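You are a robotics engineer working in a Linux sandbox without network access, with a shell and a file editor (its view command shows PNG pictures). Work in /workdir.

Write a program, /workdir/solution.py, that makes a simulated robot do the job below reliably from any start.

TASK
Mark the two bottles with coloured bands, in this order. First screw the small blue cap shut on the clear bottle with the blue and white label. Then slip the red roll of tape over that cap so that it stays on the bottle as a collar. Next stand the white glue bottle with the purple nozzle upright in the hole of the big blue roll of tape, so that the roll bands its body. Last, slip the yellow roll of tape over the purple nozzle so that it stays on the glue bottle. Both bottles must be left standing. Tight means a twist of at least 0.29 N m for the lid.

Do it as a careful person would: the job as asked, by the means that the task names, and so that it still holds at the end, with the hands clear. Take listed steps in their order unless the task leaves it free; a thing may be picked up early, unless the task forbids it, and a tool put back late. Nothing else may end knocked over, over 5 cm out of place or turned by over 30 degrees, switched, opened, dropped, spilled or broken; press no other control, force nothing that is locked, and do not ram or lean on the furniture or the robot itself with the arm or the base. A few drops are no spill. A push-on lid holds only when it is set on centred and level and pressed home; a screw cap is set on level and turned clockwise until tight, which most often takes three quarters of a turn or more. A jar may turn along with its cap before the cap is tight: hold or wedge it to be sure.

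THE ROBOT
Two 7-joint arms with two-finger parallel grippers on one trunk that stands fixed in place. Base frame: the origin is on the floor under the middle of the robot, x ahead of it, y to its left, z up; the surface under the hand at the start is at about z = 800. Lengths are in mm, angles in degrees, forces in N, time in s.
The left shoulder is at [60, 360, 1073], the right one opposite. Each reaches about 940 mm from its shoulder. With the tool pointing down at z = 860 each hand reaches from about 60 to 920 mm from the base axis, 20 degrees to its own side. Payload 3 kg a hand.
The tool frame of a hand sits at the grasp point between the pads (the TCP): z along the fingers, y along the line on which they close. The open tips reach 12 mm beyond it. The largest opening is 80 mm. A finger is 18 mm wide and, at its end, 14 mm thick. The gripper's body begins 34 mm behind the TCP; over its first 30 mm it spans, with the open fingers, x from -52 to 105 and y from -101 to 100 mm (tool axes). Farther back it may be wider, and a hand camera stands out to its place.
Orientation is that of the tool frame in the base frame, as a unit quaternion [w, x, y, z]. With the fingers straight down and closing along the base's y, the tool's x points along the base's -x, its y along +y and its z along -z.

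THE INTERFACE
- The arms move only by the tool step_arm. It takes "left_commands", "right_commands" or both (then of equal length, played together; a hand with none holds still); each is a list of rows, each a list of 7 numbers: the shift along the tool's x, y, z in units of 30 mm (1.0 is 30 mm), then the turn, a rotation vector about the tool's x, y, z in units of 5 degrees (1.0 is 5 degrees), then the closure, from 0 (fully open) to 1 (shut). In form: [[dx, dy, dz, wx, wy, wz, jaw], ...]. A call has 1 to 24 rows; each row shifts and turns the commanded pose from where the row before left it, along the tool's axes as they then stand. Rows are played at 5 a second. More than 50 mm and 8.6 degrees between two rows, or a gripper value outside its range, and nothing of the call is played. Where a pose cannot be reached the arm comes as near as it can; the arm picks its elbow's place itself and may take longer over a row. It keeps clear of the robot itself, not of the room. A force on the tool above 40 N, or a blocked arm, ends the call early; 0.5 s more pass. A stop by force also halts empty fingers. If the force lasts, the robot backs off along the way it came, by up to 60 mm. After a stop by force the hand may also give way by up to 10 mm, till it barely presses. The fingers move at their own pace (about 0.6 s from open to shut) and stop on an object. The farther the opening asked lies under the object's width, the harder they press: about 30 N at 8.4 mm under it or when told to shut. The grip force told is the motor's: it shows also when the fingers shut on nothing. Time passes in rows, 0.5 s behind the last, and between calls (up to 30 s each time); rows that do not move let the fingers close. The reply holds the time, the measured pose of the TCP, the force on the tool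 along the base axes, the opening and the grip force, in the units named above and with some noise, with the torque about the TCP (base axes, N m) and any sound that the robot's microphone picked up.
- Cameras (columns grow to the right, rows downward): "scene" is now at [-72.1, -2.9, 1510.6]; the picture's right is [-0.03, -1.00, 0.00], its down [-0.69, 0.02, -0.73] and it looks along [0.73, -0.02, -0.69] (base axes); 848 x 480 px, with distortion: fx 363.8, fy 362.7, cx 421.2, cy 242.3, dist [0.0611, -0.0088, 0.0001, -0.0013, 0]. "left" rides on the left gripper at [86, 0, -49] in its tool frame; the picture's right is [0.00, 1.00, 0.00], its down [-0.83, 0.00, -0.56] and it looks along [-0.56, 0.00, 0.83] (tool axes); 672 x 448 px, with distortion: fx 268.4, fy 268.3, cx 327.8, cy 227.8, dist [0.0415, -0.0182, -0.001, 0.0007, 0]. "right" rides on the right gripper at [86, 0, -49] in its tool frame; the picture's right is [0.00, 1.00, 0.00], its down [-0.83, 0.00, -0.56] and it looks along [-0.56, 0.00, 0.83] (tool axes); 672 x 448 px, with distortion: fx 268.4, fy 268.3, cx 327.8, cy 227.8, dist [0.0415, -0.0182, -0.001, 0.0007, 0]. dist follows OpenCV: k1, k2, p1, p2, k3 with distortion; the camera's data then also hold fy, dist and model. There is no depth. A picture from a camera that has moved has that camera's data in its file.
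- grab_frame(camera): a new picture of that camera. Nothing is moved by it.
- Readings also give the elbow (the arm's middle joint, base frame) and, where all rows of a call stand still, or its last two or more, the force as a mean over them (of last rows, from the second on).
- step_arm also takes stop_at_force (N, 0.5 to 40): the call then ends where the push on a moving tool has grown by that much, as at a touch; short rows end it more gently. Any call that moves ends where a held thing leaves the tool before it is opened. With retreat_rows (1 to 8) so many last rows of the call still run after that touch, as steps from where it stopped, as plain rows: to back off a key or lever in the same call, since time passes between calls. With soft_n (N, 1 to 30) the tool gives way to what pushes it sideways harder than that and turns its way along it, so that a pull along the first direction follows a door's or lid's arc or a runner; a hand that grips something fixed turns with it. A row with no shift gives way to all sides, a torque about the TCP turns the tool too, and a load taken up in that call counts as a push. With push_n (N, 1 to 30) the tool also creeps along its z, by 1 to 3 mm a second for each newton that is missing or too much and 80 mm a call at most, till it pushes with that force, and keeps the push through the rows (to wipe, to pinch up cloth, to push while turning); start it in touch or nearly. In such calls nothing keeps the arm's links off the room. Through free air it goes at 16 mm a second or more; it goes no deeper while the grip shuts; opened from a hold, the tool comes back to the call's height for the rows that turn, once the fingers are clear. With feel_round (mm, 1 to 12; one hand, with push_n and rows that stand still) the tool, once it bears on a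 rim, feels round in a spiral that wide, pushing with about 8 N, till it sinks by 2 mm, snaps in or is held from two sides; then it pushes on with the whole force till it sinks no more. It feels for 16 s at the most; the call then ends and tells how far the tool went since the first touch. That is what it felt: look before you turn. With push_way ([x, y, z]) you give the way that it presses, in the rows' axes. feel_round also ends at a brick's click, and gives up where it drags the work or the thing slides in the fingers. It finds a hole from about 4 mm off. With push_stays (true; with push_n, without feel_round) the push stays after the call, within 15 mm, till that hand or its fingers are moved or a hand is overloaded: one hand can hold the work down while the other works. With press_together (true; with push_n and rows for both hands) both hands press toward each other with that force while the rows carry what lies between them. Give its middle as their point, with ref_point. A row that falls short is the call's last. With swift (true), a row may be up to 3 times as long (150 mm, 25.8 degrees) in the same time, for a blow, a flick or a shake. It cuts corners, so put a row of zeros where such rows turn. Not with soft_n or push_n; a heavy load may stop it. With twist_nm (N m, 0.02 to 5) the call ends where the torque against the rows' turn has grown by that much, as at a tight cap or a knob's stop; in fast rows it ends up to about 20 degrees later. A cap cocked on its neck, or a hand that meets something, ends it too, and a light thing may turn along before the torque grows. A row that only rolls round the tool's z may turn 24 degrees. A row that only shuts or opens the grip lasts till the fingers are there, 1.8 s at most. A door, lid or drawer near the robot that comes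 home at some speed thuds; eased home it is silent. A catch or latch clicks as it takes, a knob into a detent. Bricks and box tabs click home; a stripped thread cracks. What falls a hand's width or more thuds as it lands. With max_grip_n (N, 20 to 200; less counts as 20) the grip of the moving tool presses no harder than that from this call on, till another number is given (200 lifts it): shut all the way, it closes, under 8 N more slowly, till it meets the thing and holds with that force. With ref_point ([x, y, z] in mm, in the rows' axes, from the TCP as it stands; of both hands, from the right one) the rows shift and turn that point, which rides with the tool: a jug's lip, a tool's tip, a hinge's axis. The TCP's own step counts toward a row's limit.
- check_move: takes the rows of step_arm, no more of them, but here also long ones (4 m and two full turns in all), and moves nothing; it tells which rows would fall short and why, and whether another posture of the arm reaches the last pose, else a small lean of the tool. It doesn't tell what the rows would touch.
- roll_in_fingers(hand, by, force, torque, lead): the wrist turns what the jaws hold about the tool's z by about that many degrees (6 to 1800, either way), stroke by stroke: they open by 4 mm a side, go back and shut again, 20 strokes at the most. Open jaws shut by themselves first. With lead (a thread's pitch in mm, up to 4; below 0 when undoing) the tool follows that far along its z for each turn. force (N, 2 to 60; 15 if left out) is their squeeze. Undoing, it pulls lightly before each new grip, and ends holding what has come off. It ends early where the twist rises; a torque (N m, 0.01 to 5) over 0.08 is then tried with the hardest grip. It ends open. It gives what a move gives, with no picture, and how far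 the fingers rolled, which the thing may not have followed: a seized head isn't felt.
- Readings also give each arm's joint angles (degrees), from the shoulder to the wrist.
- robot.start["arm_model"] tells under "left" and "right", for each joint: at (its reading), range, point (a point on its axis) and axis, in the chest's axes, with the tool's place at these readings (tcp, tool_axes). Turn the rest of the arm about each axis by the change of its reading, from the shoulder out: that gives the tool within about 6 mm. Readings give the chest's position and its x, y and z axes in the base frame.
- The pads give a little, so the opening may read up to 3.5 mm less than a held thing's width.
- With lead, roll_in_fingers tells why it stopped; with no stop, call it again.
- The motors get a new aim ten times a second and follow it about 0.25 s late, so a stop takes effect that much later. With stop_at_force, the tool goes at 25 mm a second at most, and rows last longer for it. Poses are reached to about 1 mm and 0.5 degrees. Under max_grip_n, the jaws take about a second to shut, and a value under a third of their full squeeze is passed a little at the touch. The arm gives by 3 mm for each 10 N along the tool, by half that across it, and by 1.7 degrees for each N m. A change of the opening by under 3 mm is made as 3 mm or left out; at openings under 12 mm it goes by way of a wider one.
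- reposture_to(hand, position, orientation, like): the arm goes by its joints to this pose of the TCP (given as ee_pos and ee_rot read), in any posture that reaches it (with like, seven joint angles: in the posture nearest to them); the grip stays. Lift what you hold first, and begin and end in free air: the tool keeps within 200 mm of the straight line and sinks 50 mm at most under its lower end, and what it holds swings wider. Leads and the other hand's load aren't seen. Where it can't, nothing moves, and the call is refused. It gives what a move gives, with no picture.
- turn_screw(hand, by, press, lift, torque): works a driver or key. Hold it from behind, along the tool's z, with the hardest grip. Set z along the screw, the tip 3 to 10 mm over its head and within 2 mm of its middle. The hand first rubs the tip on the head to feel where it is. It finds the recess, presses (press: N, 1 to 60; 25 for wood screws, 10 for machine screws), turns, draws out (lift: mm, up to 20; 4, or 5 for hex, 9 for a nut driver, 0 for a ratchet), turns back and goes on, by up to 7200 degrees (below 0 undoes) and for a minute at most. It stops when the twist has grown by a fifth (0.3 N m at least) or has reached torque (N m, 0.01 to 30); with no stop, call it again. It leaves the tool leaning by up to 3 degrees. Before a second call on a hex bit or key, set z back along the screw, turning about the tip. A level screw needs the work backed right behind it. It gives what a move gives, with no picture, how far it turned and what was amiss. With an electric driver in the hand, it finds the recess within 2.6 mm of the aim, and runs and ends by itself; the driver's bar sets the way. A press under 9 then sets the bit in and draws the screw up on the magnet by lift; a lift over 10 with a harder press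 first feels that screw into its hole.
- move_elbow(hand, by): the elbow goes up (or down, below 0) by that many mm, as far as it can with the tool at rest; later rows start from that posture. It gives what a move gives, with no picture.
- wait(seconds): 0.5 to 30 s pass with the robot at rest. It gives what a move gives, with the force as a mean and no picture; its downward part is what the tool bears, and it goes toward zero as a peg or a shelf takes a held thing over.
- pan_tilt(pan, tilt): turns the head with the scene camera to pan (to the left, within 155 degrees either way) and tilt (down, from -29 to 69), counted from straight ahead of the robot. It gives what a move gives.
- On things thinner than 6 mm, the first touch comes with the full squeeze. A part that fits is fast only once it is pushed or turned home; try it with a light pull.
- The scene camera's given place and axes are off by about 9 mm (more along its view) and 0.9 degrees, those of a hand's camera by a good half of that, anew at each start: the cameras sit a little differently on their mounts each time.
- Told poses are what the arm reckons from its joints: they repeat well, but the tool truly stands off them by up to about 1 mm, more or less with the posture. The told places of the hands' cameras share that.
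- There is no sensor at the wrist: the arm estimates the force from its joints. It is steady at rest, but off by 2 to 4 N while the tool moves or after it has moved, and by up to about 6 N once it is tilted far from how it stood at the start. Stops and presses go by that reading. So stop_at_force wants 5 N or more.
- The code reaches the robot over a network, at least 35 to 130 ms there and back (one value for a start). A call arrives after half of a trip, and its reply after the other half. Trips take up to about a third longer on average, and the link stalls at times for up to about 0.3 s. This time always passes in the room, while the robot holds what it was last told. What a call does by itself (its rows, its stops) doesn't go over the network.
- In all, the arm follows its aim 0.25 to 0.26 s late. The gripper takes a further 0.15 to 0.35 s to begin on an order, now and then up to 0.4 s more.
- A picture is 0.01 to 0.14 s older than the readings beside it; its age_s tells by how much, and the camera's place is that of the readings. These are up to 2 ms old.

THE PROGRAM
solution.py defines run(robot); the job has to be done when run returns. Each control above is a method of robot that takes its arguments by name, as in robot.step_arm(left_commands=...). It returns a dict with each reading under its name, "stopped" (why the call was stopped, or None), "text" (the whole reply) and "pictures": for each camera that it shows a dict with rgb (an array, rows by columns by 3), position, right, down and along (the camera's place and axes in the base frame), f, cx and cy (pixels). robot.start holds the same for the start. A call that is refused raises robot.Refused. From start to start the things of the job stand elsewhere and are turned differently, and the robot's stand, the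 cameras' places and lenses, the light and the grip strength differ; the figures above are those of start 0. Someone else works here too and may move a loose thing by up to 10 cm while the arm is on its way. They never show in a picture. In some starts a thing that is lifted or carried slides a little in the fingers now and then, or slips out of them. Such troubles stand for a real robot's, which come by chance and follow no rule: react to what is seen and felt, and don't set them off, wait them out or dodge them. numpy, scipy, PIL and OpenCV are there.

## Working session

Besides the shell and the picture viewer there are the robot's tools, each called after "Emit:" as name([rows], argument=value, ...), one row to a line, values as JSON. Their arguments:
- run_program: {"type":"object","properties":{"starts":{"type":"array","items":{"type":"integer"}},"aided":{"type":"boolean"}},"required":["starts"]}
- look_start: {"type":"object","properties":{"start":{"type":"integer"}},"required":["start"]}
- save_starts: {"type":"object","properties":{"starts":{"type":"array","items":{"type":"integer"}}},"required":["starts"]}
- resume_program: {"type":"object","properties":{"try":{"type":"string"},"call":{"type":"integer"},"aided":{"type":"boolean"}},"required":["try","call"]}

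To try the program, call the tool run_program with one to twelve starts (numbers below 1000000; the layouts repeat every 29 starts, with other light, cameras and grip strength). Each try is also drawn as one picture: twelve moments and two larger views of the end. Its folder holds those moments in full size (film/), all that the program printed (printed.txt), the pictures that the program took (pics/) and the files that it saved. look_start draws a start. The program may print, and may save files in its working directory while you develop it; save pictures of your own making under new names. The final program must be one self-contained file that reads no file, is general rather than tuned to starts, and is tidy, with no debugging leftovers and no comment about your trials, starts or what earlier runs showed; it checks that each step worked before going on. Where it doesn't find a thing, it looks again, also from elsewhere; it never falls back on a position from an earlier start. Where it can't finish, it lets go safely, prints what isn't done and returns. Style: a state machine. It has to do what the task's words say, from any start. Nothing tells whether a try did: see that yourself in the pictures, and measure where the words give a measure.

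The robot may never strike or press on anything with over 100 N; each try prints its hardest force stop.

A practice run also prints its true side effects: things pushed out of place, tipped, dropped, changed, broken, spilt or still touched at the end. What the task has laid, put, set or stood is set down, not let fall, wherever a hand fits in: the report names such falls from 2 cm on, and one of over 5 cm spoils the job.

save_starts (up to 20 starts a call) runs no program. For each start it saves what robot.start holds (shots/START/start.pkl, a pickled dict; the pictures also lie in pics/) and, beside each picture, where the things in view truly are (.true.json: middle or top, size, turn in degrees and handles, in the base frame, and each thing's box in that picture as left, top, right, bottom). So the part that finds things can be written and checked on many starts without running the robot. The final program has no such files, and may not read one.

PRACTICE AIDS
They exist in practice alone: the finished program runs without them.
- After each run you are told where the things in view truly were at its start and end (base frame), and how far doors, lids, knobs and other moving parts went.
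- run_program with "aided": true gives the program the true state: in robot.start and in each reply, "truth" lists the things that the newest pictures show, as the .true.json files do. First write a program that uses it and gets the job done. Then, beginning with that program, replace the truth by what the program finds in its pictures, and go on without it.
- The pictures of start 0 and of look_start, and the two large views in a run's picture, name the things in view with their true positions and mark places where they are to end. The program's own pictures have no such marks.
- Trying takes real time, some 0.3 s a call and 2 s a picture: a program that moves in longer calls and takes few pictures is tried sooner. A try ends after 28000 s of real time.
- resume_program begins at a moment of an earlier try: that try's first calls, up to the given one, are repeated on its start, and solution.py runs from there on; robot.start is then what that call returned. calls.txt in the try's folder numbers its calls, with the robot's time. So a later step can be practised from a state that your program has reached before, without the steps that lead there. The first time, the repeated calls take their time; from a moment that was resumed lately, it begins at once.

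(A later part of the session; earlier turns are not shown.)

```bash
cd /workdir && ls && wc -l src/*.py && cat src/00_head.py src/10_vision.py
```

```text
dev
mk.sh
pics
runs
shots
solution.py
src
start0
tab.py
v
   59 src/00_head.py
  261 src/10_vision.py
   49 src/15_calib.py
  246 src/20_arm.py
  164 src/30_bench.py
  178 src/40_plan.py
  452 src/50_job.py
 1409 total
"""Band two bottles: screw the cap on, collar it, stand the glue in the big roll, band its nozzle.

The job is a state machine (class Job). Things are found with the hand cameras by fitting the
outlines of round bodies to colour edges. Grasps are chosen with a model of the arms that keeps
them clear of everything seen. Lengths are in mm, angles in degrees, all in the base frame.
"""
import itertools
from copy import copy
from dataclasses import dataclass, replace
from enum import Enum

import cv2
import numpy as np
from scipy.optimize import least_squares
from scipy.spatial.distance import cdist
from scipy.spatial.transform import Rotation

TABLE = 800.0
WORK_AREA = (780, 0), (280, 700)        # its middle and half its size
UP = np.array([0.0, 0.0, 1.0])
HANDS = ("left", "right")


def unit(v):
    return v / np.linalg.norm(v)


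def turned(vector):
    """The rotation matrix of a rotation vector in degrees."""
    return cv2.Rodrigues(np.radians(np.asarray(vector, float)))[0]


def turn_of(matrix):
    """The rotation vector, in degrees, of a rotation matrix."""
    return Rotation.from_matrix(matrix).as_rotvec(degrees=True)


def tool_axes(yaw, lean=0.0):
    """Tool axes with the camera looking towards yaw and the fingers leant that way from straight down."""
    return turned([0, 0, yaw]) @ turned([0, -lean, 0]) @ np.diag([-1.0, 1.0, -1.0])


def heading(yaw):
    return np.array([np.cos(np.radians(yaw)), np.sin(np.radians(yaw)), 0.0])


def at_height(xy, z):
    return np.array([xy[0], xy[1], z], float)


def apart(a, b):
    """The level distance between two points."""
    return float(np.hypot(a[0] - b[0], a[1] - b[1]))


def bearing(a, b):
    """The level direction from a to b."""
    return float(np.degrees(np.arctan2(b[1] - a[1], b[0] - a[0])))


# ---------------------------------------------------------------------------------- seeing

@dataclass(frozen=True)
class Shape:
    """The coloured part of a round thing: convex pieces made of (radius, height) circles."""
    colour: str
    pieces: tuple
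    face: tuple             # inner radius, outer radius and height of the face seen from above
    hole: bool = False      # the face's inner rim is a sharp colour edge too

    @property
    def points(self):
        return np.vstack([circle(*c) for piece in self.pieces for c in piece])


SHAPES = {
    "cap": Shape("blue", (((14.0, 0), (14.0, 15.2), (13.2, 16.2)),), (0, 14, 16)),
    "neck": Shape("blue", (((14.2, 130.0), (14.2, 132.2)),), (11.3, 14.2, 131)),
    "capped": Shape("blue", (((14.2, 130.0), (14.0, 151.4), (13.2, 152.4)),), (0, 14, 152)),
    "red": Shape("red", (((31.0, 0), (31.0, 19)),), (20.3, 31, 19), True),
    "yellow": Shape("yellow", (((31.0, 0), (31.0, 19)),), (20.3, 31, 19), True),
    "collared": Shape("red", (((31.0, 121), (31.0, 140)),), (20.3, 31, 140), True),
    "banded": Shape("yellow", (((31.0, 121), (31.0, 140)),), (20.3, 31, 140), True),
    "big": Shape("blue", (((56.0, 0), (56.0, 25)),), (40.3, 56, 25), True),
    "glue": Shape("purple", (((13.7, 134.5), (13.7, 149), (7, 152.5)), ((6.5, 152.5), (3.4, 175))), (0, 13.7, 150)),
}
RIVALS = (("cap",), ("neck", "capped"), ("red", "collared"), ("yellow", "banded"), ("glue",), ("big",))
AROUND = np.linspace(0, 2 * np.pi, 60, endpoint=False)


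def circle(radius, height):
    return np.c_[radius * np.cos(AROUND), radius * np.sin(AROUND), np.full(len(AROUND), height)]


def sample(image, uv):
    uv = uv.astype(np.float32)
    if uv.ndim == 2:
        return sample(image, uv[None])[0]
    return cv2.remap(image, uv[..., 0], uv[..., 1], cv2.INTER_LINEAR, borderMode=cv2.BORDER_REPLICATE)


@dataclass
class Pose:
    """Where a round thing is: the middle of its foot and its own axes (z along its length)."""
    foot: np.ndarray
    axes: np.ndarray

    @classmethod
    def upright(cls, xy, z=TABLE):
        return cls(at_height(xy, z), np.eye(3))

    @property
    def tilt(self):
        return float(np.degrees(np.arccos(np.clip(self.axes[2, 2], -1, 1))))

    def points(self, own):
        return own @ self.axes.T + self.foot

    def nudged(self, step, pivot=0.0):
        """Shifted by step[:3] along its own axes and tilted by step[3:] about the point at that height."""
        axes = self.axes @ turned([step[3], step[4], 0])
        return Pose(self.points(step[:3]) + pivot * (self.axes[:, 2] - axes[:, 2]), axes)

    def carried(self, position, axes):
        """This pose, given in a frame at that position with those axes, in the base frame."""
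        return Pose(position + axes @ self.foot, axes @ self.axes)

    def within(self, position, axes):
        """This pose in the frame at that position with those axes."""
        return Pose((self.foot - position) @ axes, axes.T @ self.axes)


class View:
    """One picture with its camera; mount is the correction of the camera's told place."""

    def __init__(self, picture, mount):
        self.picture = picture
        self.told = np.array([picture["right"], picture["down"], picture["along"]], float)
        self.mount = mount
        rgb = cv2.GaussianBlur(picture["rgb"].astype(np.float32), (0, 0), 0.7)
        self.rgb = rgb / self.white(rgb)
        self.hidden = np.zeros(rgb.shape[:2], np.uint8)
        self.maps = {}

    @staticmethod
    def white(rgb):
        """The colour of the bench: the brighter half of the nearly grey pixels."""
        pixels = rgb[::4, ::4].reshape(-1, 3)
        top = pixels.max(1)
        chroma = (top - pixels.min(1)) / (top + 1)
        lit = top > 0.45 * np.percentile(top, 97)
        grey = pixels[lit & (chroma <= max(0.3, np.percentile(chroma[lit], 20)))]
        return np.median(grey[grey.sum(1) >= np.median(grey.sum(1))], axis=0) + 1

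    def corrected(self, mount):
        return self.picture["position"] + mount[:3] @ self.told, turned(mount[3:]) @ self.told

    def project(self, points, mount=None):
        """Pixels of base-frame points; those behind the camera land far outside the picture."""
        position, axes = self.corrected(self.mount if mount is None else mount)
        p = self.picture
        local = (points - position) @ axes.T
        depth = np.maximum(local[..., 2], 1e-3)
        x, y = np.clip(local[..., 0] / depth, -1.9, 1.9), np.clip(local[..., 1] / depth, -1.4, 1.4)
        k1, k2, p1, p2, k3 = p["dist"]
        r2 = np.minimum(x * x + y * y, 2.6)
        gain = 1 + r2 * (k1 + r2 * (k2 + r2 * k3))
        return np.stack([p["f"] * (x * gain + 2 * p1 * x * y + p2 * (r2 + 2 * x * x)) + p["cx"],
                         p["fy"] * (y * gain + 2 * p2 * x * y + p1 * (r2 + 2 * y * y)) + p["cy"]], -1)

    def shows(self, uv, border=4):
        rows, cols = self.hidden.shape
        inside = (uv[..., 0] > border) & (uv[..., 0] < cols - 1 - border) \
            & (uv[..., 1] > border) & (uv[..., 1] < rows - 1 - border)
        return inside & (sample(self.hidden, uv) == 0)

    def without(self, points):
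        """This view with what lies behind the convex body round these points marked as not to be seen."""
        view = copy(self)
        view.hidden = self.hidden.copy()
        hull = cv2.convexHull(np.round(self.project(points)).astype(np.int32))
        cv2.fillConvexPoly(view.hidden, hull, 255)
        cv2.polylines(view.hidden, [hull], True, 255, 5)
        return view

    def colour(self, name):
        """How much of a colour each pixel holds: as an amount (for edges) and from 0 to 1."""
        if name not in self.maps:
            r, g, b = self.rgb.transpose(2, 0, 1)
            amount, pure, full = {
                "blue": lambda: (b - r, np.minimum(b - r, 5 * (g - r)), 0.45),
                "red": lambda: (r - g, r - np.maximum(g, b) - np.maximum(g - b, 0), 0.45),
                "yellow": lambda: (g - b, np.minimum(g - b, 3 * (g - b) - 3 * (r - g)), 0.50),
                "purple": lambda: ((r + b) / 2 - g, np.minimum(r, b) - g, 0.20),
            }[name]()
            self.maps[name] = amount, np.clip(pure / (self.rgb.max(2) + 0.08) / full, 0, 1)
        return self.maps[name]

    def outline(self, shape, pose):
        """Points on the thing's outline in its own frame, and the picture's outward normals there."""
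        hulls, parts = [], []
        for piece in shape.pieces:
            own = np.vstack([circle(*c) for c in piece])
            uv = self.project(pose.points(own)).astype(np.float32)
            order = cv2.convexHull(uv, returnPoints=False)[:, 0]
            order = np.r_[order, order[0]]
            along = np.r_[0, np.cumsum(np.linalg.norm(np.diff(uv[order], axis=0), axis=1))]
            steps = np.linspace(0, along[-1], int(np.clip(along[-1] / 2, 24, 100)), endpoint=False)
            parts.append(np.stack([np.interp(steps, along, own[order, k]) for k in range(3)], 1))
            hulls.append(uv[order])
        if shape.hole:
            parts.append(circle(shape.face[0], shape.face[2]))
        points, normals = [], []
        for i, own in enumerate(parts):
            uv = self.project(pose.points(own))
            tangent = np.roll(uv, -1, 0) - np.roll(uv, 1, 0)
            normal = tangent[:, ::-1] * [1, -1] / (np.linalg.norm(tangent, axis=1)[:, None] + 1e-9)
            normal *= np.sign(np.sum(normal * (uv - uv.mean(0)))) * (1 if i < len(hulls) else -1)
            keep = self.shows(uv)
            for j, hull in enumerate(hulls):
                if i < len(hulls) and i != j:
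                    keep &= np.array([cv2.pointPolygonTest(hull, tuple(p), True) < -1 for p in uv])
            points.append(own[keep])
            normals.append(normal[keep])
        points = np.vstack(points)
        return points, np.vstack(normals), len(points) / sum(map(len, parts))

    def edges(self, colour, uv, normals, reach):
        """Where the colour ends along each normal, within reach pixels, and whether it ends at all."""
        amount, share = self.colour(colour)
        offsets = np.arange(-reach - 2, reach + 2.01, 0.5)
        grid = uv[:, None] + offsets[None, :, None] * normals[:, None]
        profile, held = sample(amount, grid), sample(share, grid)
        fall = np.maximum(profile[:, :-2] - profile[:, 2:], 0)
        offsets = offsets[1:-1]
        best = np.argmax((fall * np.exp(-0.5 * (offsets / reach) ** 2))[:, 3:-3], axis=1) + 3
        rows = np.arange(len(uv))
        near = best[:, None] + np.arange(-3, 4)
        weight = fall[rows[:, None], near] ** 2 + 1e-12
        shift = (weight * offsets[near]).sum(1) / weight.sum(1)
        inner, outer = held[rows, best - 2], held[rows, best + 4]
        return uv + shift[:, None] * normals, (inner > 0.25) & (outer < 0.7 * inner)

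    def fit(self, name, guess, slack, reach=8.0):
        """Fits a shape near a guess; slack is how far shift (3) and tilt (2) may be off. May give None."""
        shape, slack = SHAPES[name], np.asarray(slack, float)
        pivot = np.mean([height for _, height in shape.pieces[0]])
        step = np.zeros(5)
        for span in (reach, reach, max(0.6 * reach, 3), max(0.3 * reach, 3), 2.5, 2.0):
            own, normals, in_view = self.outline(shape, guess.nudged(step, pivot))
            if len(own) < 12:
                return None
            found, good = self.edges(shape.colour, self.project(guess.nudged(step, pivot).points(own)), normals, span)
            if good.sum() < 8:
                return None

            def misses(s):
                return np.sum((self.project(guess.nudged(s, pivot).points(own)) - found) * normals, 1)

            miss = misses(step)
            slope = np.stack([(misses(step + 0.1 * e) - miss) / 0.1 for e in np.eye(5)], 1)
            change = np.zeros(5)
            for _ in range(4):
                weight = 0.3 * good / (1 + ((miss + slope @ change) / (0.35 * span)) ** 2) ** 2
                change = -np.linalg.solve(slope.T @ (weight[:, None] * slope) + np.diag(slack ** -2),
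                                          slope.T @ (weight * miss) + step / slack ** 2)
            step = step + change
        pose = guess.nudged(step, pivot)
        good &= np.abs(miss + slope @ change) < 1.3
        face = self.project(pose.points(circle((shape.face[0] + shape.face[1]) / 2, shape.face[2])))
        filled = sample(self.colour(shape.colour)[1], face)[self.shows(face)]
        quality = good.mean() * (np.mean(filled > 0.25) if len(filled) else 1)
        return Sighting(name, pose, float(quality), in_view, self, own[good], normals[good], found[good])

    def candidates(self, name, foot, middle, half, count):
        """The likeliest places of an upright thing with its foot at that height, within a box."""
        shape = SHAPES[name]
        inner, outer, height = shape.face
        cell = 1.0 if outer - inner < 5 else 2.0
        xs, ys = (np.arange(m - h - outer, m + h + outer, cell) for m, h in zip(middle, half))
        uv = self.project(np.stack(np.broadcast_arrays(xs[:, None], ys[None], foot + height), -1))
        flat = sample(self.colour(shape.colour)[1], uv) * self.shows(uv, 0)
        ticks = np.arange(-int(outer / cell) - 4, int(outer / cell) + 5) * cell
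        radius = np.hypot(ticks[:, None], ticks[None])
        face = (radius >= inner) & (radius <= outer)
        round_it = (radius > outer + cell) & (radius <= outer + 4 * cell)
        kernel = face / face.sum() - 0.7 * round_it / round_it.sum()
        if inner:
            within = (radius < inner - cell) & (radius > inner - 5 * cell)
            kernel -= 0.5 * within / within.sum()
        score = cv2.filter2D(flat.astype(np.float32), -1, kernel, borderType=cv2.BORDER_CONSTANT)
        places = []
        while len(places) < count and score.max() > 0.12:
            i, j = np.unravel_index(np.argmax(score), score.shape)
            places.append((xs[i], ys[j]))
            cv2.circle(score, (int(j), int(i)), int(outer / cell), 0, -1)
        return places

    def search(self, name, middle, half, foot=TABLE, rise=1.0):
        """Fair sightings of an upright thing within a box; rise is the slack of its height."""
        fits = [self.fit(name, Pose.upright(xy, foot), [20, 20, rise, 0.01, 0.01])
                for xy in self.candidates(name, foot, middle, half, 6)]
        return [s for s in fits if s and s.worth > 0.5]


@dataclass
class Sighting:
    name: str
    pose: Pose
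    quality: float          # the share of the outline in view that lies on a colour edge
    in_view: float          # the share of the outline that the picture can show
    view: View
    own: np.ndarray         # the matched outline points, their normals and the edges found
    normals: np.ndarray
    found: np.ndarray

    @property
    def worth(self):
        return self.quality * min(1.0, 0.3 + self.in_view)
```

```bash
cd /workdir && cat src/50_job.py
```

```text
# ---------------------------------------------------------------------------------- the job

# Two rounds of looks over the bench (x, y, z, yaw, lean), for the left hand; the right one mirrors them.
ROUNDS = (((600, 330, 1130, 0, -15), (690, 470, 1050, -65, -10), (770, 260, 1030, -150, 0),
           (700, 90, 1040, -60, 0), (660, 60, 1080, 10, -10), (700, 130, 1030, 70, 0)),
          ((560, 560, 1120, 20, 25), (740, 540, 1090, -110, 10), (740, 340, 1120, 10, 15),
           (720, 200, 1130, -100, 10), (680, 20, 1110, -130, 0), (560, 60, 1130, -10, 30)))
TIGHT = 0.29                # N m
FIRM = 0.42                 # the twist that the turning aims for
MOST_SETBACKS = 10
MOST_STATES = 150
State = Enum("State", "SURVEY FETCH PLACE VERIFY HOLD TURN RECOVER GIVE_UP DONE")


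class Job:
    """The state machine: each state is a method that gives the next state, or raises a Setback."""

    def __init__(self, robot):
        self.link = Link(robot)
        self.arms = [Arm(self.link, hand) for hand in HANDS]
        self.bench = Planner(self.arms)
        self.placed = set()
        self.tight = False
        self.errand = None
        self.tightening = None
        self.bottle_home = None
        self.round = 0
        self.survey_due = False
        self.setbacks = 0

    def run(self):
        state = State.SURVEY
        for _ in range(MOST_STATES):
            if state in (State.GIVE_UP, State.DONE):
                break
            try:
                state = getattr(self, state.name.lower())()
            except Setback as setback:
                print(f"{state.name}: {setback}")
                self.setbacks += 1
                state = State.RECOVER if self.setbacks <= MOST_SETBACKS + 2 else State.GIVE_UP
        if state is not State.DONE:
            self.give_up()

    @property
    def step(self):
        return self.errand or next(step for step in STEPS if step.thing not in self.placed)

    def next_state(self):
        self.errand = None
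        if self.setbacks > MOST_SETBACKS:
            return State.GIVE_UP
        if self.survey_due:
            return State.SURVEY
        if "cap" in self.placed and not self.tight:
            return State.HOLD
        if self.tight and self.bottle_home and apart(self.bench.poses["bottle"].foot, self.bottle_home) > 35:
            self.errand = self.bench.way_back("bottle", self.bottle_home)
        if self.tight and not self.errand:
            self.bottle_home = None
        return State.FETCH if self.errand or len(self.placed) < len(STEPS) else State.DONE

    # The states.

    def survey(self):
        """Looks over the bench with both hands: where the things are, and which steps stand done."""
        views = []
        for arm in self.arms:
            self.use(arm)
            own = []
            for x, y, z, yaw, lean in ROUNDS[self.round]:
                arm.go(Stance(np.array([x, arm.side * y, z], float), arm.side * yaw, lean))
                own.append(arm.look())
            if not arm.mount.any():
                arm.mount = calibrate(own)
            views += own
        self.take_stock(recognise(views, 0.01, 8))
        self.bench.chart(views)
        self.survey_due = False
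        return self.next_state()

    def fetch(self):
        """Picks up the step's thing; where no hand can do the whole step, the thing is handed on over the bench."""
        step, bench = self.step, self.bench
        name, thing = step.thing, THINGS[step.thing]
        plan = bench.transfer(step)
        if plan is None:
            self.errand = bench.errand(name, lambda there: there.transfer(step)) if step.base else None
            if self.errand is None:
                raise Setback(f"no hand can bring the {thing.label} to its place")
            return State.FETCH
        arm, site = plan
        self.use(arm)
        self.enter(arm, site, thing.opening)
        if not self.aim(arm, name, bench.viewpoints(arm, name, site)):
            return State.FETCH
        if not self.aim(arm, name, [site.sighting(bench.mark(name), 75)]):
            return State.FETCH
        pose = Pose(bench.poses[name].foot, turned(UP * site.yaw))
        site = replace(site, position=bench.grip_point(name))
        over = site.at_height(pose.foot[2] + thing.height + 20)
        arm.go(site.at_height(max(over.position[2], arm.position[2] - 20)), over, pace=25)
        if not self.shows(arm.look(), name, pose):
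            return State.FETCH
        arm.go(site, pace=5, stop_at_force=8)
        arm.trim(site)
        self.take(arm, name, pose)
        return State.PLACE

    def place(self):
        """Carries the held thing to its place, lowers it till it is home, and lets go."""
        arm, step, bench = self.arm, self.step, self.bench
        site, rating = bench.place_stance(arm, step, arm.load)
        if rating == -np.inf:
            raise Setback(f"the place for the {THINGS[step.thing].label} is out of reach")
        if step.base:
            if not self.aim(arm, step.base, bench.aiming_points(arm, step, site)):
                return State.PLACE
            site = replace(site, position=bench.seat(step) - site.axes @ arm.load.pose.foot)
            over = site.shifted((step.rim - step.seat + 4) * UP)
            height = max(arm.position[2], over.position[2])
            arm.go(arm.stance.at_height(height), site.at_height(height), over, pace=15)
            if not self.still_in_line(arm, step.base):
                return State.PLACE
            self.feel_home(arm, step, site)
        else:
            self.travel(arm, site.at_height(np.clip(arm.position[2], site.position[2] + 12, site.position[2] + 40)))
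            if not arm.follow([site.shifted(-10 * UP)], pace=2.5, stop_at_force=6) or not arm.holding:
                raise Setback(f"the {THINGS[step.thing].label} did not meet the bench")
        arm.load = None
        bench.poses[step.thing] = Pose.upright(bench.seat(step), TABLE + step.seat)
        if step is STEPS[0]:
            self.start_thread(arm)
        arm.set_jaws(THINGS[step.thing].opening)
        arm.go(arm.stance.shifted(45 * UP), site.shifted(45 * UP), pace=15)
        return State.VERIFY

    def verify(self):
        """Looks whether the thing sits where it belongs."""
        arm, step, bench = self.arm, self.step, self.bench
        expected = bench.poses[step.thing]
        for stance in bench.viewpoints(arm, step.thing, arm.stance):
            self.travel(arm, stance)
            seen = arm.look().fit(self.shape(step.thing), expected, [5, 5, 3, 3, 3])
            if seen and seen.worth > 0.45 and np.linalg.norm(seen.pose.foot - expected.foot) < 12:
                break
        else:
            raise Setback(f"the {THINGS[step.thing].label} is not in its place")
        if step.base == "big" and not self.aim(arm, "big", bench.viewpoints(arm, "big", arm.stance)):
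            raise Setback("the big blue roll is not round the glue bottle")
        if step.base:
            self.placed.add(step.thing)
            self.survey_due = len(self.placed) == len(STEPS)
        if "cap" in self.placed:
            bench.poses.pop("cap", None)
        return self.next_state()

    def hold(self):
        """Takes the bottle's body in one hand; a bottle that both hands can't get at is first brought nearer."""
        bench = self.bench
        self.tightening = bench.tightening()
        if self.tightening is None:
            self.bottle_home = home = self.bottle_home or tuple(bench.poses["bottle"].foot)
            self.errand = bench.errand("bottle", lambda there: there.tightening() and there.way_back("bottle", home))
            if self.errand is None:
                raise Setback("the two hands cannot both get at the bottle")
            return State.FETCH
        holder, hold = self.tightening.holder, self.tightening.hold
        self.use(holder)
        high, before, _ = bench.way_in(hold)
        self.enter(holder, high, 80)
        self.travel(holder, high)
        if not self.aim(holder, "bottle", [before]):
            return State.HOLD
        hold = bench.way_in(replace(hold, position=bench.poses["bottle"].points(UP * bench.HOLD)))[-1]
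        holder.go(hold, pace=8, stop_at_force=8)
        holder.trim(hold)
        self.grip(holder, 56, "clear bottle")
        bench.other_arm = holder.model.body(holder.joints[None], 56)[0]
        return State.TURN

    def turn(self):
        """Turns the cap on the held bottle, stroke by stroke, till it is tight."""
        bench, turner, site = self.bench, self.tightening.turner, self.tightening.site
        self.enter(turner, site, 46)
        self.aim(turner, "bottle", bench.viewpoints(turner, "bottle", site))
        site = replace(site, position=bench.grip_point("bottle"))
        self.travel(turner, site.shifted(30 * UP))
        turner.go(site, pace=5, stop_at_force=8)
        for _ in range(int(450 / self.tightening.arc) + 2):
            turner.trim(site)
            self.tight = self.stroke(site) > TIGHT + 0.04
            turner.go(site)
            if self.tight:
                self.clear_hands()
                return self.next_state()
        raise Setback("the cap does not get tight")

    def recover(self):
        """Frees the hands for a new survey; a thing that is still held is first set down on the bench."""
        first, self.survey_due = not self.survey_due, True
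        self.link.call("wait", seconds=1.0)
        if first and self.arm.holding:
            self.errand = self.bench.way_down(self.arm)
            if self.errand:
                return State.PLACE
        self.clear_hands()
        return self.next_state()

    def give_up(self):
        try:
            self.clear_hands()
        except Setback as setback:
            print(f"GIVE_UP: {setback}")
        left = [f"putting the {THINGS[s.thing].label} in its place" for s in STEPS if s.thing not in self.placed]
        left += [] if self.tight else ["turning the cap tight"]
        print("Not done: " + ", ".join(left or ["the last look at the finished work"]))

    # Looking.

    def shape(self, name):
        return name if name != "bottle" else "capped" if "cap" in self.placed else "neck"

    def take_stock(self, found):
        """Notes the things' places and the steps done, from the shapes that a survey found."""
        places = {name: np.median([s.pose.foot for s in group], axis=0) for name, group in found.items()}
        shapes = {"bottle": ("collared", "capped", "neck"), "glue": ("banded", "glue"), "big": ("big",)}
        placed = {name for name, shape in (("cap", "capped"), ("cap", "collared"), ("red", "collared"),
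                                           ("yellow", "banded")) if shape in places}
        shapes.update({name: (name,) for name in ("cap", "red", "yellow") if name not in placed})
        poses = {}
        for name, choices in shapes.items():
            seen = [places[shape] for shape in choices if shape in places]
            if not seen:
                self.round = (self.round + 1) % len(ROUNDS)
                raise Setback(f"the {THINGS[name].label} is not to be seen")
            poses[name] = Pose.upright(seen[0])
        if apart(poses["glue"].foot, poses["big"].foot) < 15:
            placed.add("glue")
        for step in STEPS[1::2]:
            if step.thing in placed:
                poses[step.thing] = Pose.upright(poses[step.base].foot, TABLE + step.seat)
        self.bench.poses, self.placed = poses, placed
        self.tight = self.tight and "cap" in placed

    def find(self, view, name):
        """The best sighting of a standing thing near where it was, or None."""
        poses, shape = self.bench.poses, self.shape(name)
        known = poses[name]
        if name == "big" and not (self.arm.load and self.arm.load.name == "glue"):
            view = view.without(poses["glue"].points(THINGS["glue"].points))
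        found = view.search(shape, known.foot, (130, 130), known.foot[2], 0.01)
        found += [s for s in [view.fit(shape, known, [20, 20, 0.01, 0.01, 0.01])] if s and s.worth > 0.5]
        return max(found, key=lambda s: s.worth - 0.2 * (apart(s.pose.foot, known.foot) > 15), default=None)

    def put(self, name, pose):
        """Notes where a thing is; what is on it has gone along."""
        poses = self.bench.poses
        shift, poses[name] = pose.foot - poses[name].foot, pose
        for step in STEPS:
            if step.base == name and step.thing in self.placed and step.thing in poses:
                self.put(step.thing, replace(poses[step.thing], foot=poses[step.thing].foot + shift))

    def aim(self, arm, name, stances):
        """Looks for a thing from one stance after another; tells whether all is still as the plan has it."""
        for stance in stances:
            self.travel(arm, stance)
            view = arm.look()
            if arm.load and not self.check_load(arm, view, name):
                return False
            seen = self.find(self.past_load(arm, view), name)
            if seen:
                off = apart(seen.pose.foot, self.bench.poses[name].foot)
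                self.put(name, seen.pose)
                return off < 8
        raise Setback(f"the {THINGS[name].label} is not in sight")

    def still_in_line(self, arm, base):
        """Whether the held thing has not slid, and the base, which it mostly hides, does not show elsewhere."""
        view = arm.look()
        if not self.check_load(arm, view, base):
            return False
        seen = self.find(self.past_load(arm, view), base)
        return seen is None or seen.worth < 0.7 or apart(seen.pose.foot, self.bench.poses[base].foot) < 8

    @staticmethod
    def past_load(arm, view):
        if arm.load is None:
            return view
        return view.without(arm.load.seen.carried(arm.position, arm.axes).points(THINGS[arm.load.name].points))

    def shows(self, view, name, pose, within=4):
        seen = view.fit(self.shape(name), pose, [5, 5, 0.01, 0.01, 0.01])
        return seen is not None and seen.quality > 0.4 and apart(seen.pose.foot, pose.foot) < within

    def held_pose(self, arm, view, name, guess):
        """Where the camera sees a thing between the fingers, in the tool frame, or None."""
        frame = arm.position, arm.axes
        guess = guess.carried(*frame)
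        fits = [view.fit(self.shape(name), guess.nudged(np.array([0, 0, -drop, 0, 0])), [2, 3, 8, 0.3, 3], 12)
                for drop in (0, 5, 10)]
        best = max((s for s in fits if s and s.quality > 0.45), default=None,
                   key=lambda s: s.quality - 0.015 * np.linalg.norm(s.pose.foot - guess.foot))
        return best and best.pose.within(*frame)

    def check_load(self, arm, view, base):
        """Whether the held thing sits as it did; where it has slid, its new place in the fingers is noted."""
        load, behind = arm.load, SHAPES[self.shape(base)]
        thing = THINGS[load.name]
        if behind.colour == SHAPES[load.name].colour:
            view = view.without(self.bench.poses[base].points(behind.points))
        seen = self.held_pose(arm, view, load.name, load.seen) if arm.holding else None
        if seen is None:
            raise Setback(f"the {thing.label} has slipped")
        slid = np.linalg.norm(seen.points(UP * thing.grip) - load.seen.points(UP * thing.grip))
        if slid < 2.2 and np.linalg.norm(turn_of(load.seen.axes.T @ seen.axes)) < 4:
            return True
        load.pose, load.seen = load.pose.within(load.seen.foot, load.seen.axes).carried(seen.foot, seen.axes), seen
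        return False

    # Getting about.

    def withdraw(self, arm):
        """Takes an empty hand out from among the things, the way it came in."""
        stance = arm.stance
        if stance.position[2] > TABLE + 290:
            return
        if stance.lean > 60 and stance.position[2] < TABLE + self.bench.HOLD + 10:
            stance = stance.shifted(-65 * heading(stance.yaw) + 20 * UP)
        high = stance.at_height(max(stance.position[2], CLEAR + 45 * (stance.lean > 60)))
        stopped = arm.follow([stance, high, arm.gate(stance)], pace=22)
        if stopped:
            raise Setback(f"the {arm.hand} hand cannot get clear: {stopped}")

    def park(self, arm):
        if np.linalg.norm(arm.position - arm.home.position) > 20:
            self.withdraw(arm)
            arm.reposture(arm.home)
        arm.jaw = 0.0

    def enter(self, arm, goal, opening):
        """Brings an empty hand high over the bench, in the posture and with the opening for a goal."""
        self.withdraw(arm)
        arm.reposture(arm.gate(goal))
        arm.jaw = 1 - opening / 80

    def travel(self, arm, goal):
        """Moves a hand to a stance by a free way; with a load, it goes gently and keeps low."""
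        if arm.load is None:
            arm.go(*self.bench.route(arm, goal, (TABLE + 200, CLEAR, CLEAR + 70)), pace=30)
        else:
            heights = goal.position[2] + np.array([0, 25, 60, 185])
            arm.go(*self.bench.route(arm, goal, heights), pace=22 if THINGS[arm.load.name].height < 50 else 14, turn=6)

    def use(self, arm):
        """Makes an arm the one at work; the other gets out of its way."""
        self.arm = arm
        for other in self.arms:
            if other is not arm:
                self.park(other)

    def clear_hands(self):
        """Opens and parks both hands, one that is round the bottle last; a held thing is lowered till it rests."""
        for arm in sorted(self.arms, key=lambda arm: arm.stance.lean):
            if arm.jaw == 1 and arm.opening > 3:
                if arm.load:
                    lowest = min(TABLE + THINGS[arm.load.name].grip - 3, arm.position[2])
                    arm.follow([arm.stance.at_height(lowest)], pace=2.5, stop_at_force=5)
                arm.set_jaws(max(arm.opening + 24, 54))
            arm.load = None
            self.park(arm)
        self.bench.other_arm = None

    # Handling.

    @staticmethod
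    def grip(arm, width, what):
        arm.set_jaws(0)
        if abs(arm.opening - width + 1.5) > 4:
            raise Setback(f"the {what} is not in the fingers")

    def take(self, arm, name, pose):
        """Shuts the fingers on a thing, and sees how far that shifts it sideways."""
        thing = THINGS[name]
        before = self.held_pose(arm, arm.look(), name, pose.within(arm.position, arm.axes))
        if before is None:
            raise Setback(f"the {thing.label} is not between the fingers")
        before = before.carried(arm.position, arm.axes)
        self.grip(arm, thing.width, thing.label)
        pose, before = (p.within(arm.position, arm.axes) for p in (pose, before))
        seen = self.held_pose(arm, arm.look(), name, before) or before
        pose.foot[1] += (seen.points(UP * thing.grip) - before.points(UP * thing.grip))[1]
        arm.load = Load(name, pose, arm.stance.yaw, seen)

    def feel_home(self, arm, step, site):
        """Lowers the held thing; where it lands on the rim, tries the likeliest spot that is left."""
        label, depth = THINGS[step.thing].label, step.rim - step.seat
        ticks = np.arange(-24, 25) / 4
        grid = np.stack(np.meshgrid(ticks, ticks, indexing="ij"), -1)
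        chance = np.exp(-np.hypot(grid[..., 0] / 1.2, grid[..., 1] / 0.7))
        disc = np.float64(np.hypot(*grid[20:29, 20:29].T) <= 1)
        level = step.play * turned(UP * site.yaw)[:, :2]
        for _ in range(int(20 / step.play)):
            best = np.unravel_index(np.argmax(cv2.filter2D(chance, -1, disc)), chance.shape)
            aim = site.shifted(level @ grid[best])
            arm.go(aim.at_height(max(arm.position[2], site.position[2] + depth) + 3), pace=4)
            if not arm.follow([aim.shifted(-7 * UP)], pace=2.5, stop_at_force=5):
                raise Setback(f"the {label} meets nothing")
            if not arm.holding:
                raise Setback(f"the {label} has slipped")
            if arm.position[2] - site.position[2] < min(0.68 * depth, 12):
                return
            tried = (arm.position - site.position) @ level / step.play ** 2
            chance[np.linalg.norm(grid - tried, axis=2) < 1] *= 0.15
        arm.go(arm.stance.shifted(10 * UP), pace=4)
        raise Setback(f"the {label} does not go home")

    def start_thread(self, arm):
        """Turns the cap on by one stroke, pressing lightly."""
        site = arm.stance
        stroke = between(site, [replace(site, yaw=site.yaw - 90)], 1, 7.5)
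        ratings = self.bench.rate(arm, stroke, 52, ["bottle", "cap"])
        free = np.isfinite(np.minimum.accumulate(ratings)).sum()
        if free:
            arm.follow([stroke[free - 1]], turn=5, push_n=8, push_way=(-UP @ site.axes).tolist(), twist_nm=0.25)

    def stroke(self, site):
        """One turn of the cap, in small steps once it binds; gives the twist that goes when the cap is let go."""
        holder, turner, arc = self.tightening.holder, self.tightening.turner, self.tightening.arc

        def twist():
            self.link.call("wait", seconds=0.6)
            return (turner.twist(site.position) - holder.twist(site.position)) / 2

        slack = twist()
        self.grip(turner, 28, "blue cap")
        end = replace(site, yaw=site.yaw - arc).shifted(-(0.5 + arc / 110) * UP)
        if turner.follow([end], turn=3, twist_nm=0.2):
            for stance in between(turner.stance, [end], 5, 3)[:8]:
                turner.follow([stance])
                if twist() - slack > FIRM:
                    break
        loaded = twist()
        turner.set_jaws(44)
        return loaded - twist()


def run(robot):
    Job(robot).run()
```

```bash
cd /workdir && cat src/15_calib.py src/20_arm.py
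```

```text
def support(group):
    return sum(s.worth ** 4 for s in group)


def agreeing(sightings, within):
    """The group of sightings, one for each picture, that agree best on a place."""
    sightings = sorted(sightings, key=lambda s: s.worth)
    groups = [list({id(s.view): s for s in sightings if apart(s.pose.foot, seed.pose.foot) < within}.values())
              for seed in sightings]
    return max(groups, key=support, default=[])


def recognise(views, rise, within):
    """The shapes that stand on the bench, each with its sightings; of rival shapes, the plainer one."""
    found = {}
    for rivals in RIVALS:
        groups = {name: agreeing([s for view in views for s in view.search(name, *WORK_AREA, rise=rise)], within)
                  for name in rivals}
        name = max(groups, key=lambda rival: support(groups[rival]))
        if groups[name]:
            found[name] = groups[name]
        if name == "glue" and groups[name]:
            views = [view.without(groups[name][-1].pose.points(THINGS["glue"].points)) for view in views]
    return found


def calibrate(views):
    """Works out how a camera sits on its mount from its views of things that stood still."""
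    def misses(x):
        parts = [x[:3] / 6, x[3:6] / 0.6]
        for group, (px, py, pz) in zip(groups, x[6:].reshape(-1, 3)):
            parts.append([pz / 0.5])
            for s in group:
                uv = s.view.project(s.own + [px, py, TABLE + pz], x[:6])
                parts.append(np.sum((uv - s.found) * s.normals, 1) * 4 / np.sqrt(len(uv)))
        return np.concatenate(parts)

    mount = np.zeros(6)
    for rise, within in ((7, 30), (1.5, 6)):
        groups = [[s for s in group if s.worth > 0.7] for group in recognise(views, rise, within).values()]
        groups = [group for group in groups if len(group) > 1]
        places = [[*np.median([s.pose.foot[:2] for s in group], axis=0), 0] for group in groups]
        guess = np.r_[mount, np.ravel(places)]
        mount = least_squares(misses, guess, loss="soft_l1", f_scale=0.3, x_scale="jac").x[:6]
        for view in views:
            view.mount = mount
    return mount


# ---------------------------------------------------------------------------------- moving

def box_points(xs, ys, zs, gap=22.0):
    """Points on the faces of a box."""
    ticks = [np.linspace(a, b, int(np.ceil((b - a) / gap)) + 1) for a, b in (xs, ys, zs)]
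    return np.array([p for p in itertools.product(*ticks) if any(v in (t[0], t[-1]) for v, t in zip(p, ticks))])


def finger_points(opening, side):
    """Corners of one finger in the tool frame, from its tip on."""
    layers = ((11, 0, 14), (-9, 0, 15), (-24, 10, 25), (-35, 10, 25))
    return np.array([[x, side * (opening / 2 + y), z] for z, *ys in layers for y in ys for x in (-9, 9)], float)


def balls(points, radius):
    points = np.array(points, float)
    return np.c_[points, np.full(len(points), radius)]


# The gripper's body, the box on it, its camera and the last link, as balls in the tool frame.
HAND_BALLS = np.vstack([
    balls(box_points((-19, 19), (-98, 98), (-108, -38)), 4),
    balls(box_points((-50, -28), (-15, 15), (-80, -49)), 2),
    balls([(x, y, z) for x, z in ((105, -69), (94, -53), (75, -64), (87, -80), (55, -84)) for y in (-14, 0, 14)], 3),
    balls([(0, 0, z) for z in (-150, -185, -220, -255)], 46),
    balls([(x, y, -135) for x, y in ((0, -75), (0, 75), (-18, -45), (18, -45), (-18, 45), (18, 45))], 22),
])
CAMERA = np.array([86.0, 0.0, -49.0])
FINGER_BALLS = 2 * len(finger_points(0, 1))


class Setback(Exception):
    """A step did not go as planned; the state machine looks again and tries anew."""


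@dataclass(frozen=True)
class Stance:
    """A pose of a hand whose fingers close level: its TCP, the way its camera faces, and its lean."""
    position: np.ndarray
    yaw: float
    lean: float = 0.0

    @property
    def axes(self):
        return tool_axes(self.yaw, self.lean)

    def shifted(self, shift):
        return replace(self, position=self.position + shift)

    def at_height(self, z):
        return replace(self, position=at_height(self.position, z))

    def sighting(self, point, rise):
        """The stance, that much above a point, from which the camera sees it past the fingers."""
        camera = self.axes @ CAMERA
        ahead = (rise + camera[2]) * np.tan(np.radians(np.clip(38, self.lean + 11, self.lean + 20)))
        return replace(self, position=at_height(point - camera - ahead * heading(self.yaw), point[2] + rise))


def between(start, goals, pace, turn):
    """The stances along straight lines through the goals, at most pace mm and turn degrees apart."""
    stances = []
    for goal in goals:
        shift, yaw, lean = goal.position - start.position, goal.yaw - start.yaw, goal.lean - start.lean
        count = int(np.ceil(max(np.linalg.norm(shift) / pace, np.hypot(yaw, lean) / turn, 1e-6)))
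        stances += [Stance(start.position + share * shift, start.yaw + share * yaw, start.lean + share * lean)
                    for share in np.arange(1, count + 1) / count]
        start = goal
    return stances


class Link:
    """The robot's controls, keeping the newest readings."""

    def __init__(self, robot):
        self.robot, self.readings = robot, robot.start

    def call(self, control, **arguments):
        try:
            self.readings = getattr(self.robot, control)(**arguments)
        except self.robot.Refused as refusal:
            raise Setback(f"{control} was refused: {refusal}") from None
        return self.readings

    def picture(self, camera):
        return self.robot.grab_frame(camera=camera)["pictures"][camera]


class Model:
    """Forward and inverse kinematics of one arm, for many postures at once."""

    def __init__(self, start, hand):
        told = start["arm_model"][hand]
        origin, chest = np.array(start["chest position"]), np.array(start["chest axes"])
        self.side = 1 if hand == "left" else -1
        self.rest, self.limits = np.array(told["at"]), np.array(told["range"])
        self.points = np.array(told["point"]) @ chest + origin
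        self.axes = np.array([unit(a) for a in np.array(told["axis"]) @ chest])
        self.tcp, self.tool = np.array(told["tcp"]) @ chest + origin, (np.array(told["tool_axes"]) @ chest).T
        self.shoulder = self.points[0]

    def forward(self, q):
        """TCP, tool axes, and a point on each joint's axis with that axis."""
        frame, shift = np.tile(np.eye(3), (len(q), 1, 1)), np.zeros((len(q), 3))
        points, axes = [], []
        for point, axis, angle in zip(self.points, self.axes, np.radians(q - self.rest).T):
            points.append(frame @ point + shift)
            axes.append(frame @ axis)
            cross = np.cross(np.eye(3), axis)
            angle = angle[:, None, None]
            frame = frame @ (np.eye(3) + np.sin(angle) * cross + (1 - np.cos(angle)) * (cross @ cross))
            shift = points[-1] - frame @ point
        return frame @ self.tcp + shift, frame @ self.tool, np.stack(points, 1), np.stack(axes, 1)

    def inverse(self, stances):
        """Elbow-up postures for the stances, and the room (degrees) each leaves to a limit or a stretched arm."""
        position, axes = np.array([s.position for s in stances]), np.array([s.axes for s in stances])
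        inward = [-self.side * bearing(self.shoulder, s.position) for s in stances]
        q = np.array([[i - 4, 30, 5, 95, 0, 60, i + self.side * s.yaw] for i, s in zip(inward, stances)])
        for _ in range(30):
            tcp, tool, points, joints = self.forward(q)
            miss = np.c_[(position - tcp) / 300, Rotation.from_matrix(axes @ tool.transpose(0, 2, 1)).as_rotvec()]
            slope = np.concatenate([np.cross(joints, tcp[:, None] - points) / 300, joints], 2)
            damped = slope.transpose(0, 2, 1) @ slope + 1e-3 * np.eye(6)
            step = np.degrees(slope @ np.linalg.solve(damped, miss[..., None]))[..., 0]
            q += step * np.minimum(1, 15 / (np.abs(step).max(1) + 1e-9))[:, None]
        room = np.minimum(np.minimum(q - self.limits[:, 0], self.limits[:, 1] - q).min(1) - 7, q[:, 3] - 44)
        return q, np.where(np.abs(miss).max(1) < 0.003, room, -99)

    def body(self, q, opening):
        """Balls (x, y, z, radius) that cover the arm; the fingers' come first."""
        tcp, tool, points, joints = self.forward(q)
        own = np.vstack([balls(finger_points(opening, -1), 1), balls(finger_points(opening, 1), 1), HAND_BALLS])
        hand = np.einsum("nij,kj->nki", tool, own[:, :3]) + tcp[:, None]
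        elbow, wrist = points[:, 3], points[:, 4]
        back = joints[:, 4] * np.sign(np.sum(joints[:, 4] * (elbow - wrist), 1))[:, None]
        bulge = -self.side * joints[:, 5]
        links = [(wrist, 62), (wrist + 70 * bulge, 64), (wrist + 70 * back + 70 * bulge, 55),
                 (wrist + 140 * back + 50 * bulge, 58), (wrist + 215 * back + 15 * bulge, 64), (wrist + 290 * back, 66),
                 (elbow + 50 * joints[:, 3], 70), (elbow - 50 * joints[:, 3], 70), (points[:, 2], 70)]
        centres = np.concatenate([hand, np.stack([c for c, _ in links], 1)], 1)
        radii = np.r_[own[:, 3], [r for _, r in links]]
        return np.concatenate([centres, np.broadcast_to(radii[None, :, None], (*centres.shape[:2], 1))], 2)


class Arm:
    """One arm with its gripper and its camera."""

    def __init__(self, link, hand):
        self.link, self.hand = link, hand
        self.model = Model(link.readings, hand)
        self.side = self.model.side
        self.jaw = float(np.clip(1 - self.opening / 80, 0, 1))
        self.mount = np.zeros(6)
        self.load = None
        self.yaws = self.side * np.arange(-210.0, 106, 15)
        self.home = Stance(np.array([450.0, self.side * 420, 1200]), 0)

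    def read(self, name):
        return np.array(self.link.readings[f"{self.hand}_{name}"], float)

    @property
    def position(self):
        return self.read("ee_pos")

    @property
    def axes(self):
        return Rotation.from_quat(np.roll(self.read("ee_rot"), -1)).as_matrix()

    @property
    def stance(self):
        _, across, along = self.axes.T
        middle = self.yaws.mean()
        yaw = (np.degrees(np.arctan2(-across[0], across[1])) - middle + 180) % 360 - 180 + middle
        return Stance(self.position, yaw, np.degrees(np.arctan2(along @ heading(yaw), -along[2])))

    @property
    def joints(self):
        return self.read("joint angles")

    @property
    def opening(self):
        return float(self.read("gripper_width"))

    @property
    def holding(self):
        """Whether the fingers still have their load where they took it."""
        return self.load is not None and self.opening > THINGS[self.load.name].width - 6

    def twist(self, about):
        """The torque on the tool about the upright line through a point, in N m."""
        return self.read("ft_torque")[2] + np.cross(self.position - about, self.read("force"))[2] / 1000

    def play(self, rows, **options):
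        """Plays rows of shift (mm) and turn (degrees) in the tool's axes; gives why it stopped early, if it did."""
        rows = [[*map(float, np.r_[row[:3] / 30, row[3:] / 5]), self.jaw] for row in np.array(rows, float)]
        for first in range(0, len(rows), 24):
            reply = self.link.call("step_arm", **{f"{self.hand}_commands": rows[first:first + 24]}, **options)
            if reply["stopped"]:
                return reply["stopped"]
        return None

    def follow(self, goals, pace=35.0, turn=8.0, **options):
        """Moves through the goal stances and comes to rest; gives why it stopped early, if it did."""
        poses = [(self.position, self.axes)] + [(s.position, s.axes) for s in between(self.stance, goals, pace, turn)]
        rows = [np.r_[(p1 - p0) @ a0, turn_of(a0.T @ a1)] for (p0, a0), (p1, a1) in zip(poses, poses[1:])]
        return self.play(rows + [np.zeros(6)], **options)

    def go(self, *goals, **options):
        """Like follow, for moves that must arrive."""
        stopped = self.follow(goals, **options)
        off = np.linalg.norm(self.position - goals[-1].position), np.linalg.norm(turn_of(goals[-1].axes.T @ self.axes))
        if stopped or off[0] > 8 or off[1] > 3:
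            raise Setback(f"the {self.hand} hand did not arrive: {stopped or 'it fell short'}")

    def trim(self, goal):
        """Takes out what is left of the error after a move."""
        for _ in range(2):
            if np.linalg.norm(self.position - goal.position) > 0.45:
                self.go(goal)

    def gate(self, goal):
        """A stance high above the bench and well within reach, from which a goal is approached."""
        shoulder = self.model.shoulder
        out = min(apart(shoulder, goal.position), 650)
        return replace(goal, position=at_height(shoulder + out * heading(bearing(shoulder, goal.position)), TABLE + 330))

    def reposture(self, goal):
        """Goes by the joints to a stance high above the bench, in the posture that the model expects."""
        like = self.model.inverse([goal])[0][0]
        quaternion = np.roll(Rotation.from_matrix(goal.axes).as_quat(), 1)
        self.link.call("reposture_to", hand=self.hand, position=goal.position.tolist(),
                       orientation=quaternion.tolist(), like=like.tolist())

    def set_jaws(self, opening):
        self.jaw = float(np.clip(1 - opening / 80, 0, 1))
        self.play([np.zeros(6)] * 3)

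    def look(self):
        view = View(self.link.picture(self.hand), self.mount)
        for side in (-1, 1):
            corners = finger_points(self.opening, side) @ self.axes.T + self.position
            view = view.without(corners[:8]).without(corners[4:])
        return view
```

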